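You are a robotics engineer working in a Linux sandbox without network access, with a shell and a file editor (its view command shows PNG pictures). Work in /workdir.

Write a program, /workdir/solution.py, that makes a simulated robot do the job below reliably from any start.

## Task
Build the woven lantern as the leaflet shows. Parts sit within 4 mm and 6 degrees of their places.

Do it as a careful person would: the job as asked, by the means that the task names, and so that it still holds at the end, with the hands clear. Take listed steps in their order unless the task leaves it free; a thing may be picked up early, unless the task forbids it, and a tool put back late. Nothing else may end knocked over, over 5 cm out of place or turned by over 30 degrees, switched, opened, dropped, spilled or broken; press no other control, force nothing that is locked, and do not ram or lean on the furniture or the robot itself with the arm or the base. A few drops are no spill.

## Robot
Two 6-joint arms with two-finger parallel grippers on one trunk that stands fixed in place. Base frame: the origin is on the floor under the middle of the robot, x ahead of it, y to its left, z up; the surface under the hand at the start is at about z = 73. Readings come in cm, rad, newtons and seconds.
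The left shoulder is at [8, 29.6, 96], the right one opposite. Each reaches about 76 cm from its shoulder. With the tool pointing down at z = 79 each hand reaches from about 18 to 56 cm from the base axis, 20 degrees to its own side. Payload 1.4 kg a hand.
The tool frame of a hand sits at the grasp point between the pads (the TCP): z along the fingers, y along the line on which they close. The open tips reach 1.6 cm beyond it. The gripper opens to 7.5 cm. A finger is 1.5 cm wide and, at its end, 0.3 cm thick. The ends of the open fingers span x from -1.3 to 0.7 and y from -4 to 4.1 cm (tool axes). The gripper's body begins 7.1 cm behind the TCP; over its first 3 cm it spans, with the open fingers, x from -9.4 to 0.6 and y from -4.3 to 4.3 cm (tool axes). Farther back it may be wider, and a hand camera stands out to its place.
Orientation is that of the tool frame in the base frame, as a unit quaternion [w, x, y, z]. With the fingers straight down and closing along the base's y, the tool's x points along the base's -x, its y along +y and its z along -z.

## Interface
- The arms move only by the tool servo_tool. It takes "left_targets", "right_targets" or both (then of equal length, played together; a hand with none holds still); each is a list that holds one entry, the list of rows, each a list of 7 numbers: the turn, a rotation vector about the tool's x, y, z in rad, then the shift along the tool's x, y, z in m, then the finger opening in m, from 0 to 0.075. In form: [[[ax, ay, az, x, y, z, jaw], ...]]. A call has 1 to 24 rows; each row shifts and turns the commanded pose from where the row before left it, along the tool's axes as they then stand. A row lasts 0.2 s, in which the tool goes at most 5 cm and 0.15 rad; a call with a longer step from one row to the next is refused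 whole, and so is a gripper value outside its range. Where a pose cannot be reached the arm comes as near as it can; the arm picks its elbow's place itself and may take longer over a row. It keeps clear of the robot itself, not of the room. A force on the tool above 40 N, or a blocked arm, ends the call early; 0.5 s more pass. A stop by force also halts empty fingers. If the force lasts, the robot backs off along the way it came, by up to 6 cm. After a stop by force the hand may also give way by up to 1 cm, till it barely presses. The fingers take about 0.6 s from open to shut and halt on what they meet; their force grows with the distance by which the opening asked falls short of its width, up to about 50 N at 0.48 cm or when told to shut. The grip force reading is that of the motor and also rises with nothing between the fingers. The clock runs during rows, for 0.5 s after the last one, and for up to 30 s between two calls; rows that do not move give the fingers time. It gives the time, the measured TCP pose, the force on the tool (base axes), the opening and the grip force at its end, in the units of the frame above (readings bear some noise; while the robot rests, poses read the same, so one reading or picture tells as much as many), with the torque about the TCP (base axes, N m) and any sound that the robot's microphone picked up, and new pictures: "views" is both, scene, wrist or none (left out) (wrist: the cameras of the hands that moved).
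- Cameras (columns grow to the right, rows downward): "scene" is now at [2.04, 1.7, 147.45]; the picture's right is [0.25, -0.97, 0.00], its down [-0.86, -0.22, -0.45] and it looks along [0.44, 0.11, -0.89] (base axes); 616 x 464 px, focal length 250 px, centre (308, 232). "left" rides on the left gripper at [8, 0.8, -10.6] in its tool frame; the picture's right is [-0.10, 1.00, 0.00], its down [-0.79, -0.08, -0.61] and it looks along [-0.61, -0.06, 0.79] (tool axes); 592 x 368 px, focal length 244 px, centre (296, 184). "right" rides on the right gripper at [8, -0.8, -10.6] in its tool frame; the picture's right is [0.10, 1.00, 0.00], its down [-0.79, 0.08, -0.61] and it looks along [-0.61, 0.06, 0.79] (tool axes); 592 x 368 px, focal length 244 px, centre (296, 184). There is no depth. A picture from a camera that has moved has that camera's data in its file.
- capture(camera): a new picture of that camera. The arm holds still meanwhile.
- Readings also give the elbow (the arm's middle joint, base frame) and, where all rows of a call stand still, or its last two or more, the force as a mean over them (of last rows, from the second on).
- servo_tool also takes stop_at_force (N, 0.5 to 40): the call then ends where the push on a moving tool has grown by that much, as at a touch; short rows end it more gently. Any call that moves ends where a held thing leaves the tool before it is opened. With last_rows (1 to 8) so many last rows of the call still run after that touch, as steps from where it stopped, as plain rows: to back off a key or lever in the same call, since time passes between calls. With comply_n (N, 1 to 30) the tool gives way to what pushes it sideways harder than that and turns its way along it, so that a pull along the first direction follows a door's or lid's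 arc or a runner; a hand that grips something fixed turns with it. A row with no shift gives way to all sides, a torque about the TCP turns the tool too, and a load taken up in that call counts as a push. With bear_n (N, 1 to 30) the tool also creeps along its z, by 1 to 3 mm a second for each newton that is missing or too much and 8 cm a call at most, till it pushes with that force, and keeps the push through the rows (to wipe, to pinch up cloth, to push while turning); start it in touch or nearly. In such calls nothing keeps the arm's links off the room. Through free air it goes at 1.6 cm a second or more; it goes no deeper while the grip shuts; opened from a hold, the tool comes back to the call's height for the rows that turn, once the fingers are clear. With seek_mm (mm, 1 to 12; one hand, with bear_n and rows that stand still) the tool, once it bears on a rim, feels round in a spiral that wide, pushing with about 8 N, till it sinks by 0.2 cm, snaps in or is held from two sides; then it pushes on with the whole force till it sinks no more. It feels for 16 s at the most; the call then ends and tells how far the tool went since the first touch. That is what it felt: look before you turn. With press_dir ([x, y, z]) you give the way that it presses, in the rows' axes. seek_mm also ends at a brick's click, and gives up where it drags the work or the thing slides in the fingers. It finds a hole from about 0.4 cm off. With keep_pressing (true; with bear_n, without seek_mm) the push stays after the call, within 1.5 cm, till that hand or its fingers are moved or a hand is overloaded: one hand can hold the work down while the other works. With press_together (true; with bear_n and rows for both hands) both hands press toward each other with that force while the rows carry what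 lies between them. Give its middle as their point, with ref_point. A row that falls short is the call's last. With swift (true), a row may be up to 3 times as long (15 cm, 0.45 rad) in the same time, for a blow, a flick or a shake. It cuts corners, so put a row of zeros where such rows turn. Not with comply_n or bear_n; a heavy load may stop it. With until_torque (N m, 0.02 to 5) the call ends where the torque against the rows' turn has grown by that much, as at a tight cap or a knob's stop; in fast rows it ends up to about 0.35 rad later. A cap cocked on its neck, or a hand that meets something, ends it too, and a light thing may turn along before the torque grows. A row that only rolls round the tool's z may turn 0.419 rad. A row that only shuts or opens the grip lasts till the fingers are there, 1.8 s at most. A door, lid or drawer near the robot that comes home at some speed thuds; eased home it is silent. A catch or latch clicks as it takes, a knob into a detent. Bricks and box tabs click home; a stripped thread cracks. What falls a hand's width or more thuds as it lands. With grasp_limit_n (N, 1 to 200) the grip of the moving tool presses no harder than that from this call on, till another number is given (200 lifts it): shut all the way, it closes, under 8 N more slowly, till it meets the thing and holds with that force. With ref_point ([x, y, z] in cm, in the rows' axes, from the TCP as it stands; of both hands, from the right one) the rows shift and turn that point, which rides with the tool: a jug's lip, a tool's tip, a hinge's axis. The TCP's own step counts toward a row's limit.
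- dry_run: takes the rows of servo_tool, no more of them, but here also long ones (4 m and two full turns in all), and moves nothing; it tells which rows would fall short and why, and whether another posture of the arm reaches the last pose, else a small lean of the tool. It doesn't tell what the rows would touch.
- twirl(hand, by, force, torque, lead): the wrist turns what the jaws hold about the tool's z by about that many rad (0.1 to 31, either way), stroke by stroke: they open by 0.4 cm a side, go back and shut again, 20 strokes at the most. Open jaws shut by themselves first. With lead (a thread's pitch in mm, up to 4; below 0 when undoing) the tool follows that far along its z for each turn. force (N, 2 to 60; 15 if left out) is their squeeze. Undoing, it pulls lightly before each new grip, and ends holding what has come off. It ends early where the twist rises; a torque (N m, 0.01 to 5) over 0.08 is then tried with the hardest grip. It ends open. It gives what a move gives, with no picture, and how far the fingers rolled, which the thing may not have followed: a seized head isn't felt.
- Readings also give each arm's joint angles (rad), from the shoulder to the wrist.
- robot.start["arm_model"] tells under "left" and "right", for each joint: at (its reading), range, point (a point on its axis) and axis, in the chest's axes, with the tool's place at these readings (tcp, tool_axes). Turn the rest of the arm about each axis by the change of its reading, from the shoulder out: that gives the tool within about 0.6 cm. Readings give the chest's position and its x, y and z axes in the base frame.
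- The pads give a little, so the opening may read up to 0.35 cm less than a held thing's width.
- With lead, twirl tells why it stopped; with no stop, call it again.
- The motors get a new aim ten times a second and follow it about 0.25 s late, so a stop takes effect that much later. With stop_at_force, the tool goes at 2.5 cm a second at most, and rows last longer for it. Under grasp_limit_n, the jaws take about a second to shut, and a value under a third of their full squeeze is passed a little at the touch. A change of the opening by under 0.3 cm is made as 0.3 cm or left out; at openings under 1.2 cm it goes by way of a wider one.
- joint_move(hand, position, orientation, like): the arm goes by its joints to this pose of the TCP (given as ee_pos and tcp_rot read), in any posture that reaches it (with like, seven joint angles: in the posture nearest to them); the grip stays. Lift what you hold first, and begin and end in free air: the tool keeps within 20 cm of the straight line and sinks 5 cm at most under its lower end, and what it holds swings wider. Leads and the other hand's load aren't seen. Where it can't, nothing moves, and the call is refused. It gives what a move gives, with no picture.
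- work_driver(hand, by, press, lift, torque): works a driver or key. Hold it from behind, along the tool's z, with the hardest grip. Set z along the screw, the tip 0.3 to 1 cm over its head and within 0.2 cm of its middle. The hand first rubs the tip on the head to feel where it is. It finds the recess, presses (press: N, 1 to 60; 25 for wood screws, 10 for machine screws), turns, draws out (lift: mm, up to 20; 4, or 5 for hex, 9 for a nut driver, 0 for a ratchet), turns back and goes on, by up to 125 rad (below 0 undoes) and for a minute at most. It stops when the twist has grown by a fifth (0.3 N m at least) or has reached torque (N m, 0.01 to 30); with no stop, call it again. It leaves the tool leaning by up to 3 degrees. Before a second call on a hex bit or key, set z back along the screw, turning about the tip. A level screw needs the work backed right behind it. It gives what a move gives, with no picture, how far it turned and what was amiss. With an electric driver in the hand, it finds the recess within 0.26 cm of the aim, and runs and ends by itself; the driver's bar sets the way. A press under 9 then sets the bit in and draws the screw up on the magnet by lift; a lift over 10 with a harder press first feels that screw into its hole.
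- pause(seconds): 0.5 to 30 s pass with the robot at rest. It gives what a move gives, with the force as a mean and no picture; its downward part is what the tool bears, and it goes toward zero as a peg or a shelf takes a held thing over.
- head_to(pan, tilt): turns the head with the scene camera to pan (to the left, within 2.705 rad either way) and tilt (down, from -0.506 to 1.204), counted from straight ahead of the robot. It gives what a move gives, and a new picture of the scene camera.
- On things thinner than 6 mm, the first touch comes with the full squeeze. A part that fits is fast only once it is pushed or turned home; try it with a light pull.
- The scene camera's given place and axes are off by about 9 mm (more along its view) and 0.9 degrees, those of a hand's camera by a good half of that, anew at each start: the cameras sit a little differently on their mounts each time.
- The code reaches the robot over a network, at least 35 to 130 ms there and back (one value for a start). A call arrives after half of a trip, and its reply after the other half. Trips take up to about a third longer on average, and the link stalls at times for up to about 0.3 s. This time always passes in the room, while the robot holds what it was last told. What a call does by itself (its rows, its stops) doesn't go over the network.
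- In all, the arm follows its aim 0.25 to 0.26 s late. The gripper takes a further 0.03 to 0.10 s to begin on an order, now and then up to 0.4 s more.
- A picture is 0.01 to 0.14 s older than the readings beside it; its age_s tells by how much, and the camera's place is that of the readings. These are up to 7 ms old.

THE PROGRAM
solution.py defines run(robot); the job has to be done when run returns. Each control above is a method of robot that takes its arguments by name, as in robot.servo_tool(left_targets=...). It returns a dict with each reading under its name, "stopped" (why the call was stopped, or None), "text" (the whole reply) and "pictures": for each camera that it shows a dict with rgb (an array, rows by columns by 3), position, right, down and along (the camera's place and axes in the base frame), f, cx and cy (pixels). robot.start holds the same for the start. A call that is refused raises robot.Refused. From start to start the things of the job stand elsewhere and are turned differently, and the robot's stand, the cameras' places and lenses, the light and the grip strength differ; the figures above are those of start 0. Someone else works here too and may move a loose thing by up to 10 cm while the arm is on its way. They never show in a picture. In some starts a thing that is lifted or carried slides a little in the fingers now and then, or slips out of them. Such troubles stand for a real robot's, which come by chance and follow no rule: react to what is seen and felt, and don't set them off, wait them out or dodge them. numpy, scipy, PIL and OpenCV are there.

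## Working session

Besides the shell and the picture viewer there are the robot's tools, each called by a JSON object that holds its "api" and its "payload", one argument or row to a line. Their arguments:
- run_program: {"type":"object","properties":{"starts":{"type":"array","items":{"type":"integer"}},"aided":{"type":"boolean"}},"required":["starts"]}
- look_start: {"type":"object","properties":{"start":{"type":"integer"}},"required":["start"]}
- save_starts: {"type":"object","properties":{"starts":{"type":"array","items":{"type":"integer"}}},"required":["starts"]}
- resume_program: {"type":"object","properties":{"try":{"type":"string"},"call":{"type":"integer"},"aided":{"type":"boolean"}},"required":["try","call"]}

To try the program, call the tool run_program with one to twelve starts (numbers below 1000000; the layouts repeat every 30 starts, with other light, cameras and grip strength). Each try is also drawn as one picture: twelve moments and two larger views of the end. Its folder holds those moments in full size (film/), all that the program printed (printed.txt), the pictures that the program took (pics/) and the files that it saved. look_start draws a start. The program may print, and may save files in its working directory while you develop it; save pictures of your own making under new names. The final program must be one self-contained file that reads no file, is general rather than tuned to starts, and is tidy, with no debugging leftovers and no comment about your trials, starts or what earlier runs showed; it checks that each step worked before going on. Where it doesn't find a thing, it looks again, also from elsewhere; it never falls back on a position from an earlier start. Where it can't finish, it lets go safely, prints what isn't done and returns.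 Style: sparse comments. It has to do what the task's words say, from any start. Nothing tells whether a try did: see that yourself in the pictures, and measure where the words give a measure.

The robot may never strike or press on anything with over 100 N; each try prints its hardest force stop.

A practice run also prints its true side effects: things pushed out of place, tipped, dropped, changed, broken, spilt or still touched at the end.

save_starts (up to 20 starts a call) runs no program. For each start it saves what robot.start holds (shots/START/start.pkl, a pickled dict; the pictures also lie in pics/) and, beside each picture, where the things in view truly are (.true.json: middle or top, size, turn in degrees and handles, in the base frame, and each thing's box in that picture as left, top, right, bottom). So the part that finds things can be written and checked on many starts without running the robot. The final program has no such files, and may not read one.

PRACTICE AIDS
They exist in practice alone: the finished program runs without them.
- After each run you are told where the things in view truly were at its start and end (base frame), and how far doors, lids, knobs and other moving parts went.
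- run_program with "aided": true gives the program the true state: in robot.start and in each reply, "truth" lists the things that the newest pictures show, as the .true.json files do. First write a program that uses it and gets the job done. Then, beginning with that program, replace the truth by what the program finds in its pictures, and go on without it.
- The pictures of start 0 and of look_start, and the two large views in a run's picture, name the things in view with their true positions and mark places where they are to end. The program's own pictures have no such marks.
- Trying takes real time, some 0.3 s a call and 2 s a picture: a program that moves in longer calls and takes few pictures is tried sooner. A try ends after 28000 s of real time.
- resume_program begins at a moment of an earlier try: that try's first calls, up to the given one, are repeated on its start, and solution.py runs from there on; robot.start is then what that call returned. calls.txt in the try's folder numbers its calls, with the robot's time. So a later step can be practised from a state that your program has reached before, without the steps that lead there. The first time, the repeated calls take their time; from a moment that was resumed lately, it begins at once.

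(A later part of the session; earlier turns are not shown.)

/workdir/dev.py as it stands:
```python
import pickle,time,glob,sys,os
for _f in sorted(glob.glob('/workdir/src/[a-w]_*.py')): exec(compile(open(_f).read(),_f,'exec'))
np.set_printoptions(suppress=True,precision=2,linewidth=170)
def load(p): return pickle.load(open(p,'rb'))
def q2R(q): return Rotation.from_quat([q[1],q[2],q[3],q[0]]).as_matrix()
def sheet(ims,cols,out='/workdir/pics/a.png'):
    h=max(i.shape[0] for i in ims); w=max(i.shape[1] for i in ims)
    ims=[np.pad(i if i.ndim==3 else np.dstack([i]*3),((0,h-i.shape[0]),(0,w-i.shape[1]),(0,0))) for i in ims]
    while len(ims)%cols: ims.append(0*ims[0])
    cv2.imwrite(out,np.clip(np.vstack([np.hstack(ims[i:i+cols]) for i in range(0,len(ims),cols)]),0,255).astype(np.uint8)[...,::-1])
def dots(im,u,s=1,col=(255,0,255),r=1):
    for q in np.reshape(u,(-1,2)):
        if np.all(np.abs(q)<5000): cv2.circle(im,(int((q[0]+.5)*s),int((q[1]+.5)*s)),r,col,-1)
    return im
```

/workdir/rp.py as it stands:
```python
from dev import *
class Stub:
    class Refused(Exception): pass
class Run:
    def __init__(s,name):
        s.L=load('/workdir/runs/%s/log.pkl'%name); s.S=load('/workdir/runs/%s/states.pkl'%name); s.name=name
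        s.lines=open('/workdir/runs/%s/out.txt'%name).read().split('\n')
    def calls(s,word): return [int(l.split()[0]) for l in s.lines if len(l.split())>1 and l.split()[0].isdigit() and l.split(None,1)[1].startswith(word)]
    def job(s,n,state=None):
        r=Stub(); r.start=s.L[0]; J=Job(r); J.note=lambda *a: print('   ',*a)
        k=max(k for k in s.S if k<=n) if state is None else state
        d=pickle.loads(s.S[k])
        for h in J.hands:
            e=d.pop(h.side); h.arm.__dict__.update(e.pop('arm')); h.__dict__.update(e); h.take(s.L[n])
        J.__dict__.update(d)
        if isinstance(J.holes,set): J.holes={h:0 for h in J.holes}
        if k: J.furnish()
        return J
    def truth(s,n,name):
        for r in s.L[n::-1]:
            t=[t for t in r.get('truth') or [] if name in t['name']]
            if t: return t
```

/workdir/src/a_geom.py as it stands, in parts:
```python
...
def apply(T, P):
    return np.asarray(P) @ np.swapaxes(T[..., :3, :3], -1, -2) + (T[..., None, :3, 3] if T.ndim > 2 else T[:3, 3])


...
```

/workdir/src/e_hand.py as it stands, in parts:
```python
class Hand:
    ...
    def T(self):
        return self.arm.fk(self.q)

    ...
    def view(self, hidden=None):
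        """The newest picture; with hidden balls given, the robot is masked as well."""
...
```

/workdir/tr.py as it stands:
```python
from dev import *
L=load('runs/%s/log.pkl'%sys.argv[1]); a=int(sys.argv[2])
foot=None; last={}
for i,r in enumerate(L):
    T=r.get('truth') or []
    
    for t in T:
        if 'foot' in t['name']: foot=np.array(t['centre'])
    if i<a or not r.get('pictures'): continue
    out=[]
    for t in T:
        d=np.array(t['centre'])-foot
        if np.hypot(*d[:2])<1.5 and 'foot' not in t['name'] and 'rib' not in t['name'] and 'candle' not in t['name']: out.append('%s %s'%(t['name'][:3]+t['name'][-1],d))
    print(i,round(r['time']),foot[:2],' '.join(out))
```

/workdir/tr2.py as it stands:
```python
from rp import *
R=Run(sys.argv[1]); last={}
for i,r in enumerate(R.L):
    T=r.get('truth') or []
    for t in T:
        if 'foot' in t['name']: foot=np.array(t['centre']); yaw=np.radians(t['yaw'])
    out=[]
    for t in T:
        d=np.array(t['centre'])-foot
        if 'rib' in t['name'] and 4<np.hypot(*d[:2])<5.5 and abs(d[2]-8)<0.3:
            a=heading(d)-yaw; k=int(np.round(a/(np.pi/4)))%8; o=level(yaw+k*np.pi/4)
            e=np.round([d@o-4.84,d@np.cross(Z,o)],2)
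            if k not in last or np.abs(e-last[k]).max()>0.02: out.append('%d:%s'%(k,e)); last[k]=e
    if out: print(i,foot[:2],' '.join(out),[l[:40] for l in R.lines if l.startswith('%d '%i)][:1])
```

View /workdir/runs/024_start5/film.png

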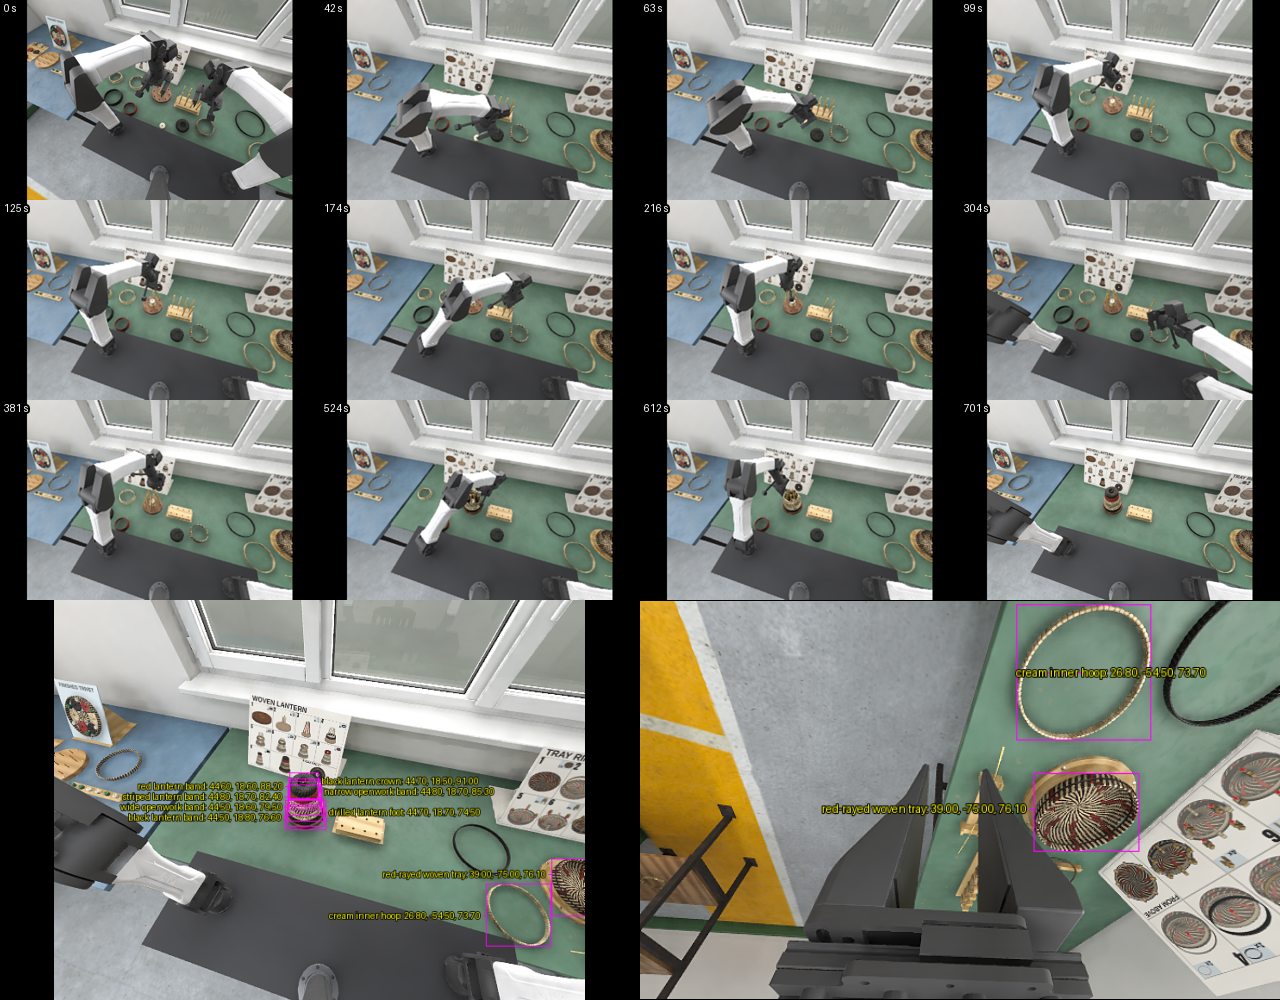

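```bash
cd /workdir && python3 tr.py 024_start5 296 | cut -c1-200 | tail -32; python3 tr2.py 024_start5 | awk '$1>255' | cut -c1-220; grep '   in' runs/024_start1/out.txt; cat > t19.py <<'E'
from rp import *
ims=[]
R=Run('024_start1')
for n in (11,15,16,17,29,30):
    J=R.job(n); v=J.left.view(); ims.append(v.rgb); c=R.truth(n,'candle')[0]; print(n,c['centre'],c['tilt'])
sheet(ims,3)
E
python3 t19.py
```

```text
315 494 [44.7 18.7] blad [-0.2  0.1  2.2] widd [-0.2 -0.1  5.1]
316 496 [44.7 18.7] blad [-0.2  0.1  2.2] widd [-0.2 -0.1  5.1]
321 502 [44.7 18.7] blad [-0.2  0.1  2.2] widd [-0.2 -0.1  5.1]
322 507 [44.7 18.7] blad [-0.2  0.1  2.2] widd [-0.2 -0.1  5.1] strd [ 0.1 -0.1 19.5]
328 515 [44.7 18.7] blad [-0.2  0.1  2.1] widd [-0.2 -0.1  5.1] strd [ 0.3 -0.2  8. ]
329 519 [44.7 18.7] blad [-0.2  0.1  2.1] widd [-0.2 -0.1  5.1] strd [ 0.3 -0.2  8. ]
338 532 [44.7 18.7] blad [-0.2  0.1  2.1] widd [-0.2 -0.1  5.1] strd [0.1 0.  8. ]
339 536 [44.7 18.7] blad [-0.2  0.1  2.1] widd [-0.2 -0.1  5.1] strd [0.1 0.  8. ]
340 550 [44.7 18.7] blad [-0.2  0.1  2.1] widd [-0.2 -0.1  5.1] strd [0.1 0.  8. ]
341 552 [44.7 18.7] blad [-0.2  0.1  2.1] widd [-0.2 -0.1  5.1] strd [0.1 0.  8. ]
346 558 [44.7 18.7] blad [-0.2  0.1  2.1] widd [-0.2 -0.1  5.1] strd [0.1 0.  8. ]
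347 563 [44.7 18.7] blad [-0.2  0.1  2.1] widd [-0.2 -0.1  5.1] strd [0.1 0.  8. ] nard [-0.2 -0.4 19.7]
354 572 [44.7 18.7] blad [-0.2  0.1  2.1] widd [-0.2 -0.1  5.1] strd [0.1 0.  8. ] nard [ 0.1 -0.2 10.9]
355 575 [44.7 18.7] blad [-0.2  0.1  2.1] widd [-0.2 -0.1  5.1] strd [0.1 0.  8. ] nard [ 0.1 -0.2 10.9]
363 588 [44.7 18.7] blad [-0.2  0.1  2.1] widd [-0.2 -0.1  5.1] strd [0.1 0.  8. ] nard [ 0.1 -0.2 10.9]
364 591 [44.7 18.7] blad [-0.2  0.1  2.1] widd [-0.2 -0.1  5.1] strd [0.1 0.  8. ] nard [ 0.1 -0.2 10.9]
372 603 [44.7 18.7] blad [-0.2  0.1  2.1] widd [-0.2 -0.1  5.1] strd [0.1 0.  8. ] nard [ 0.1  0.6 10.9]
373 607 [44.7 18.7] blad [-0.2  0.1  2.1] widd [-0.2 -0.1  5.1] strd [0.1 0.  8. ] nard [ 0.1  0.6 10.9]
382 620 [44.7 18.7] blad [-0.2  0.1  2.1] widd [-0.2 -0.1  5.1] strd [0.1 0.  8. ] nard [ 0.1  0.  10.9]
383 624 [44.7 18.7] blad [-0.2  0.1  2.1] widd [-0.2 -0.1  5.1] strd [0.1 0.  8. ] nard [ 0.1  0.  10.9]
384 634 [44.7 18.7] blad [-0.2  0.1  2.1] widd [-0.2 -0.1  5.1] strd [0.1 0.  8. ] nard [ 0.1  0.  10.9]
385 637 [44.7 18.7] blad [-0.2  0.1  2.1] widd [-0.2 -0.1  5.1] strd [0.1 0.  8. ] nard [ 0.1  0.  10.9]
388 642 [44.7 18.7] blad [-0.2  0.1  2.1] widd [-0.2 -0.1  5.1] strd [0.1 0.  8. ] nard [ 0.1  0.  10.9]
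389 646 [44.7 18.7] blad [-0.2  0.1  2.1] widd [-0.2 -0.1  5.1] strd [0.1 0.  8. ] nard [ 0.1  0.  10.9] redd [-0.4 -0.3 19.8]
395 655 [44.7 18.7] blad [-0.2  0.1  2.1] widd [-0.2 -0.1  5.1] strd [0.1 0.  8. ] nard [ 0.1  0.  10.9] redd [-0.2 -0.1 13.8]
396 658 [44.7 18.7] blad [-0.2  0.1  2.1] widd [-0.2 -0.1  5.1] strd [0.1 0.  8. ] nard [ 0.1  0.  10.9] redd [-0.2 -0.1 13.8]
397 662 [44.7 18.7] blad [-0.2  0.1  2.1] widd [-0.2 -0.1  5.1] strd [0.1 0.  8. ] nard [ 0.1  0.  10.9] redd [-0.2 -0.1 13.8]
398 664 [44.7 18.7] blad [-0.2  0.1  2.1] widd [-0.2 -0.1  5.1] strd [0.1 0.  8. ] nard [ 0.1  0.  10.9] redd [-0.2 -0.1 13.8]
402 674 [44.7 18.7] blad [-0.2  0.1  2.1] widd [-0.2 -0.1  5.1] strd [0.1 0.  8. ] nard [ 0.1  0.  10.9] redd [-0.2 -0.1 13.8]
403 679 [44.7 18.7] blad [-0.2  0.1  2.1] widd [-0.2 -0.1  5.1] strd [0.1 0.  8. ] nard [ 0.1  0.  10.9] redd [-0.2 -0.1 13.8] blan [-0.1 -0.3 19.7]
410 688 [44.7 18.7] blad [-0.2  0.1  2.1] widd [-0.2 -0.1  5. ] strd [0.1 0.  7.9] nard [ 0.1  0.  10.8] redd [-0.1 -0.1 13.7] blan [ 0.  -0.2 16.5]
411 692 [44.7 18.7] blad [-0.2  0.1  2.1] widd [-0.2 -0.1  5. ] strd [0.1 0.  7.9] nard [ 0.1  0.  10.8] redd [-0.1 -0.1 13.7] blan [ 0.  -0.2 16.5]
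256 [44.7 18.7] 4:[-0.29 -0.05] ['256 stands 4 [0.02 0.05 0.  ] 1.58365582']
261 [44.7 18.7] 6:[-0.31  0.45] ['261    top [-0.56 -0.61 -0.01]']
262 [44.7 18.7] 6:[-0.27  0.23] 2:[-0.23 -0.13] ['262    top [-0.25 -0.37  0.01]']
263 [44.7 18.7] 6:[-0.28  0.09] ['263    top [ 0.01 -0.06  0.01]']
264 [44.7 18.7] 6:[-0.36  0.03] []
270 [44.7 18.7] 7:[-0.22 -0.08] ['270    top [-0.12  0.11 -0.02]']
271 [44.7 18.7] 7:[-0.32 -0.07] ['271    top [0.01 0.03 0.  ]']
272 [44.7 18.7] 7:[-0.31  0.03] []
278 [44.7 18.7] 1:[-0.05 -0.3 ] ['278    top [-0.46 -0.14 -0.02]']
279 [44.7 18.7] 1:[-0.03 -0.2 ] 2:[-0.17 -0.21] ['279    top [-0.1   0.02  0.01]']
280 [44.7 18.7] 1:[-0.23 -0.18] []
312 [44.7 18.7] 7:[-0.32 -0.07] []
326 [44.7 18.7] 1:[-0.24 -0.28] 2:[-0.23 -0.13] []
333 [44.7 18.7] 2:[-0.17 -0.21] ['333    at [ 0.15 -0.18 -0.05] 0.23']
372 [44.7 18.7] 1:[-0.25 -0.38] []
382 [44.7 18.7] 2:[-0.15 -0.07] []
405 [44.7 18.7] 7:[-0.33 -0.17] 5:[-0.31  0.03] []
19    in 0.7 0.69 [-0.07  0.04  0.  ] 0.8
20    in 0.45 0.37 [-0.15 -0.02  0.  ] 0.8
21    in 0.2 0.11 [-0.05 -0.02  0.  ] 1.1
22    in -0.05 -0.08 [0.11 0.02 0.  ] 0.8
23    in -0.3 -0.37 [0.05 0.02 0.  ] 1.0
24    in -0.55 -0.53 [0.08 0.02 0.  ] 0.8
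25    in -0.8 -0.67 [ 0.1  -0.09  0.  ] 2.4
26    in -1.05 -0.72 [ 0.16 -0.09  0.  ] 4.0
11 [60.2, -5.9, 76.3] 0
15 [60.2, -5.7, 80.2] 0
16 [32.4, 18.0, 80.3] 1
17 [32.8, 18.2, 81.0] 19
29 [30.1, 21.6, 77.4] 106
30 [30.1, 21.6, 77.4] 106
```

View /workdir/pics/a.png

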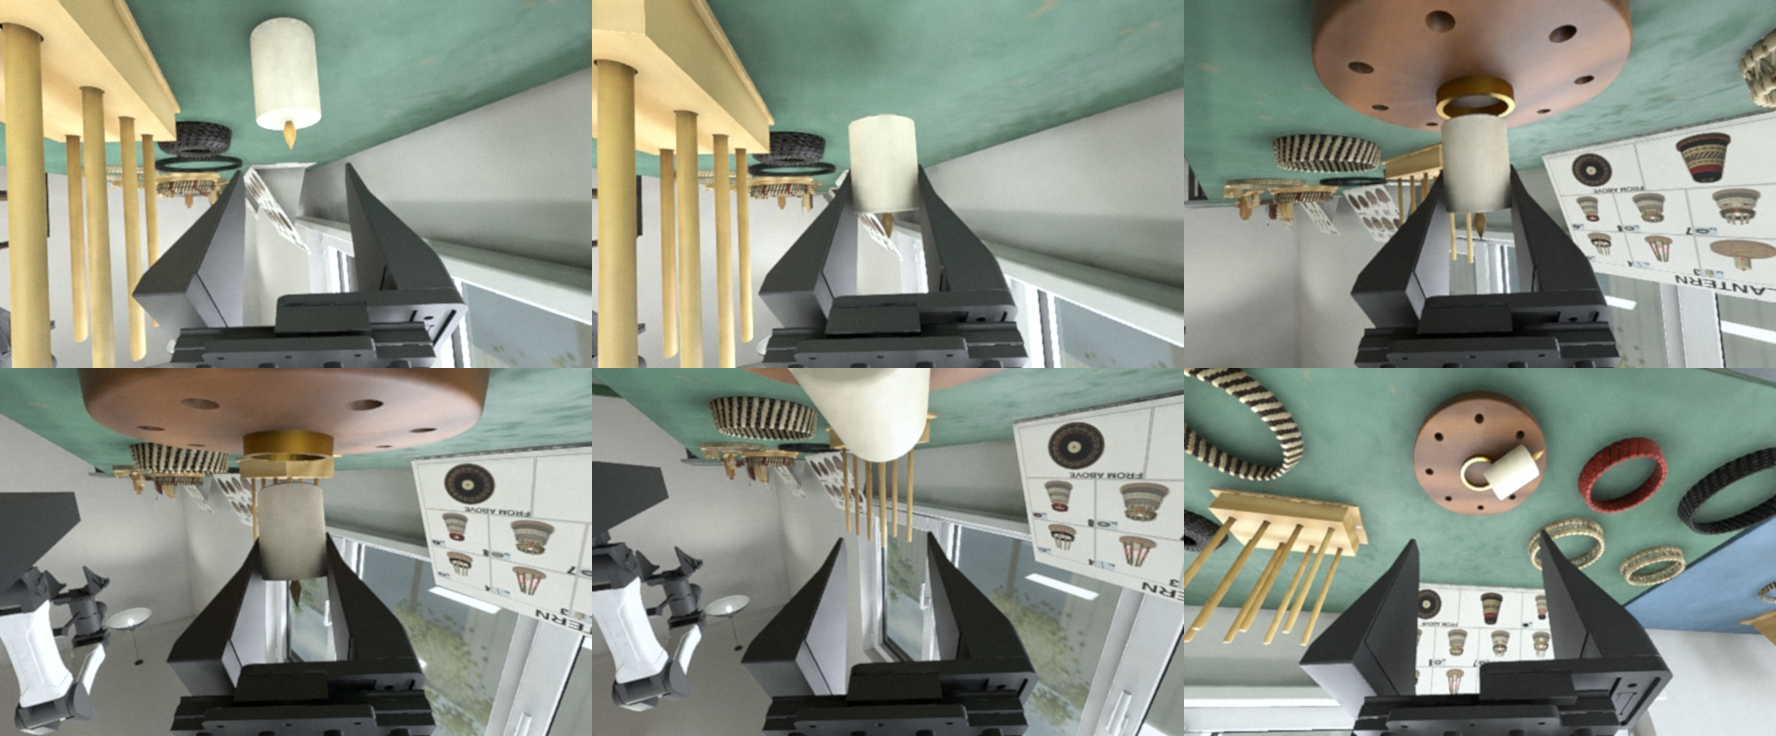

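```bash
cd /workdir && cat > t25.py <<'E'
from rp import *
R=Run('024_start5')
for n in list(range(329,339))+list(range(355,383)):
    J=R.job(n); h=J.left; name='striped' if n<340 else 'narrow'
    t=R.truth(n,name)[0]; f=np.array(R.truth(n,'foot')[0]['centre'])
    tip=apply(h.T,[0,0,1.35])-J.foot[:3,3]
    print(n,round(R.L[n]['time'],1),np.array(t['centre'])-f,t['yaw'],'tip',tip,round(np.hypot(*tip[:2]),2),h.force,h.T[:3,2],h.T[:3,0],h.gap)
ims=[]
for n in (395,396,354,355):
    J=R.job(n); ims.append(cv2.resize(J.left.view().rgb[20:300,130:460],None,fx=2.5,fy=2.5,interpolation=cv2.INTER_CUBIC))
sheet(ims,2)
E
python3 t25.py
```

```text
329 519.0 [ 0.3 -0.2  8. ] 132.0 tip [-4.28  7.79 21.86] 8.89 [ 0.2 -0.2 -0.4] [ 0.14 -0.25 -0.96] [-0.46  0.84 -0.29] 7.5
330 523.2 [ 0.3 -0.2  8. ] 132.0 tip [ 6.27 -5.97  7.46] 8.66 [ 1.  -0.3  0.1] [ 0.36  0.41 -0.84] [-0.93  0.14 -0.33] 0.0
331 524.2 [ 0.3 -0.2  8. ] 132.0 tip [ 5.33 -5.09  7.14] 7.38 [ 2.6 -1.3 -0.3] [ 0.36  0.41 -0.84] [-0.93  0.14 -0.33] 0.0
332 525.0 [ 0.3 -0.2  8. ] 132.0 tip [ 5.06 -4.88  7.18] 7.03 [ 1.7 -2.4 -0.1] [ 0.36  0.41 -0.84] [-0.93  0.14 -0.33] 0.0
333 525.8 [ 0.2 -0.1  8. ] 133.0 tip [ 5.04 -4.64  7.25] 6.85 [ 2.1 -1.9 -0.2] [ 0.36  0.41 -0.84] [-0.93  0.13 -0.34] 0.0
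334 526.6 [0.2 0.  8. ] 133.0 tip [ 4.99 -4.48  7.21] 6.71 [ 1.5 -1.1 -1. ] [ 0.36  0.41 -0.84] [-0.93  0.14 -0.33] 0.0
335 527.4 [0.2 0.  8. ] 133.0 tip [ 5.01 -4.5   7.3 ] 6.73 [ 2.  -1.9 -0.5] [ 0.36  0.41 -0.84] [-0.93  0.14 -0.34] 0.0
336 528.2 [0.1 0.  8. ] 133.0 tip [ 4.86 -4.52  7.36] 6.64 [ 1.1 -1.6  0. ] [ 0.36  0.41 -0.84] [-0.93  0.14 -0.33] 0.0
337 529.6 [0.1 0.  8. ] 133.0 tip [ 6.49 -6.    7.28] 8.84 [-2.6  1.7 -0.3] [ 0.37  0.41 -0.84] [-0.93  0.14 -0.34] 0.0
338 532.5 [0.1 0.  8. ] 133.0 tip [-7.83 -4.7  21.83] 9.13 [ 1.6 -1.8  0. ] [ 0.25  0.15 -0.95] [-0.83 -0.47 -0.3 ] 7.5
355 575.4 [ 0.1 -0.2 10.9] -144.0 tip [-4.42  7.84 21.84] 9.0 [ 1.6  0.7 -0.1] [ 0.14 -0.25 -0.96] [-0.46  0.84 -0.29] 7.5
356 579.5 [ 0.1 -0.2 10.9] -144.0 tip [-0.33 -8.22 10.37] 8.22 [-0.2  0.   1.5] [ 0.4   0.16 -0.9 ] [-0.87  0.37 -0.32] 0.0
357 580.5 [ 0.1 -0.2 10.9] -144.0 tip [-0.32 -6.97 10.01] 6.97 [ 1.7 -0.7 -0.6] [ 0.4   0.17 -0.9 ] [-0.88  0.36 -0.32] 0.0
358 581.3 [ 0.1 -0.2 10.9] -144.0 tip [-0.2  -6.48 10.09] 6.48 [ 0.7 -1.3 -0.7] [ 0.4   0.17 -0.9 ] [-0.88  0.36 -0.32] 0.0
359 582.1 [ 0.1 -0.2 10.9] -144.0 tip [-0.07 -6.27 10.16] 6.27 [ 1.1 -1.5  0.1] [ 0.4   0.17 -0.9 ] [-0.88  0.36 -0.32] 0.0
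360 582.9 [ 0.1 -0.2 10.9] -144.0 tip [-0.06 -6.17 10.23] 6.17 [ 1.2 -0.7  0. ] [ 0.4   0.17 -0.9 ] [-0.88  0.36 -0.32] 0.0
361 583.7 [ 0.1 -0.2 10.9] -144.0 tip [-0.08 -6.   10.21] 6.0 [ 1.9 -0.8 -0.1] [ 0.4   0.17 -0.9 ] [-0.88  0.36 -0.32] 0.0
362 585.1 [ 0.1 -0.2 10.9] -144.0 tip [-0.43 -8.38 10.16] 8.39 [-1.2  1.3  0.3] [ 0.4   0.16 -0.9 ] [-0.87  0.36 -0.33] 0.0
363 587.5 [ 0.1 -0.2 10.9] -144.0 tip [-7.54 -4.61 21.82] 8.83 [ 0.4  0.7 -0.2] [ 0.26  0.15 -0.95] [-0.83 -0.47 -0.3 ] 7.47
364 591.2 [ 0.1 -0.2 10.9] -144.0 tip [-4.18  7.62 21.92] 8.69 [-1.1 -0.4  0.1] [ 0.14 -0.26 -0.96] [-0.45  0.84 -0.29] 7.47
365 595.1 [ 0.1 -0.2 10.9] -144.0 tip [-0.46 -8.18 10.33] 8.19 [0.4 0.1 0.3] [ 0.4   0.16 -0.9 ] [-0.87  0.36 -0.32] 0.0
366 596.1 [ 0.1 -0.2 10.9] -144.0 tip [-0.33 -6.83  9.96] 6.84 [ 2.  -1.6  0.1] [ 0.4   0.17 -0.9 ] [-0.88  0.36 -0.32] 0.0
367 596.9 [ 0.1 -0.2 10.9] -144.0 tip [-0.24 -6.22 10.27] 6.22 [ 1.3 -0.9 -0.4] [ 0.4   0.17 -0.9 ] [-0.88  0.36 -0.32] 0.0
368 597.7 [ 0.1 -0.2 10.9] -144.0 tip [-0.21 -6.02 10.27] 6.02 [ 1.1 -1.2 -0.2] [ 0.4   0.17 -0.9 ] [-0.88  0.36 -0.32] 0.0
369 598.5 [ 0.1 -0.2 10.9] -144.0 tip [-0.22 -5.99 10.15] 6.0 [ 1.2 -2.  -0.5] [ 0.4   0.17 -0.9 ] [-0.88  0.36 -0.32] 0.0
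370 599.3 [ 0.2  0.  10.9] -144.0 tip [-0.12 -5.83 10.15] 5.84 [ 1.7 -2.1  0. ] [ 0.4   0.17 -0.9 ] [-0.88  0.36 -0.32] 0.0
371 600.7 [ 0.2  0.  10.9] -144.0 tip [-0.35 -8.1  10.19] 8.11 [-2.3  1.1 -0.5] [ 0.4   0.16 -0.9 ] [-0.87  0.36 -0.32] 0.0
372 603.2 [ 0.1  0.6 10.9] -145.0 tip [-7.81 -4.64 21.83] 9.08 [ 0.5 -0.5  0. ] [ 0.26  0.15 -0.95] [-0.83 -0.47 -0.3 ] 7.47
373 606.9 [ 0.1  0.6 10.9] -145.0 tip [-4.23  7.7  22.04] 8.79 [-1.2 -1.3 -0.1] [ 0.14 -0.26 -0.96] [-0.45  0.84 -0.29] 7.47
374 610.2 [ 0.1  0.6 10.9] -145.0 tip [-1.13  8.09  9.86] 8.17 [-0.7  0.  -0.1] [ 0.01 -0.29 -0.96] [-0.96  0.27 -0.09] 0.0
375 611.2 [ 0.1  0.6 10.9] -145.0 tip [-1.02  6.92  9.95] 6.99 [1.2 0.7 0.3] [ 0.01 -0.29 -0.96] [-0.96  0.26 -0.09] 0.0
376 612.0 [ 0.1  0.6 10.9] -145.0 tip [-0.9   6.44 10.  ] 6.51 [-2.6  0.6  0. ] [ 0.01 -0.29 -0.96] [-0.96  0.26 -0.09] 0.0
377 612.8 [ 0.1  0.5 10.9] -145.0 tip [-0.91  6.23  9.82] 6.29 [ 0.1 -0.9 -0.5] [ 0.01 -0.3  -0.96] [-0.96  0.26 -0.09] 0.0
378 613.6 [ 0.2  0.4 10.9] -145.0 tip [-0.7   6.14  9.96] 6.18 [-1.3 -0.5  0.4] [ 0.02 -0.3  -0.96] [-0.96  0.26 -0.1 ] 0.0
379 614.4 [ 0.2  0.4 10.9] -145.0 tip [-0.7   6.13  9.96] 6.17 [0.  0.5 0.2] [ 0.02 -0.3  -0.96] [-0.96  0.26 -0.1 ] 0.0
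380 615.2 [ 0.2  0.3 10.9] -145.0 tip [-0.85  6.05  9.94] 6.11 [ 1.5  0.2 -0.2] [ 0.01 -0.3  -0.96] [-0.96  0.26 -0.09] 0.0
381 616.6 [ 0.2  0.3 10.9] -145.0 tip [-0.94  8.17  9.83] 8.23 [-0.9 -0.4 -0.3] [ 0.01 -0.29 -0.96] [-0.96  0.25 -0.09] 0.0
382 620.0 [ 0.1  0.  10.9] -145.0 tip [-7.75 -4.71 21.86] 9.07 [ 0.2 -0.7 -0.8] [ 0.25  0.14 -0.96] [-0.83 -0.47 -0.29] 7.47
```

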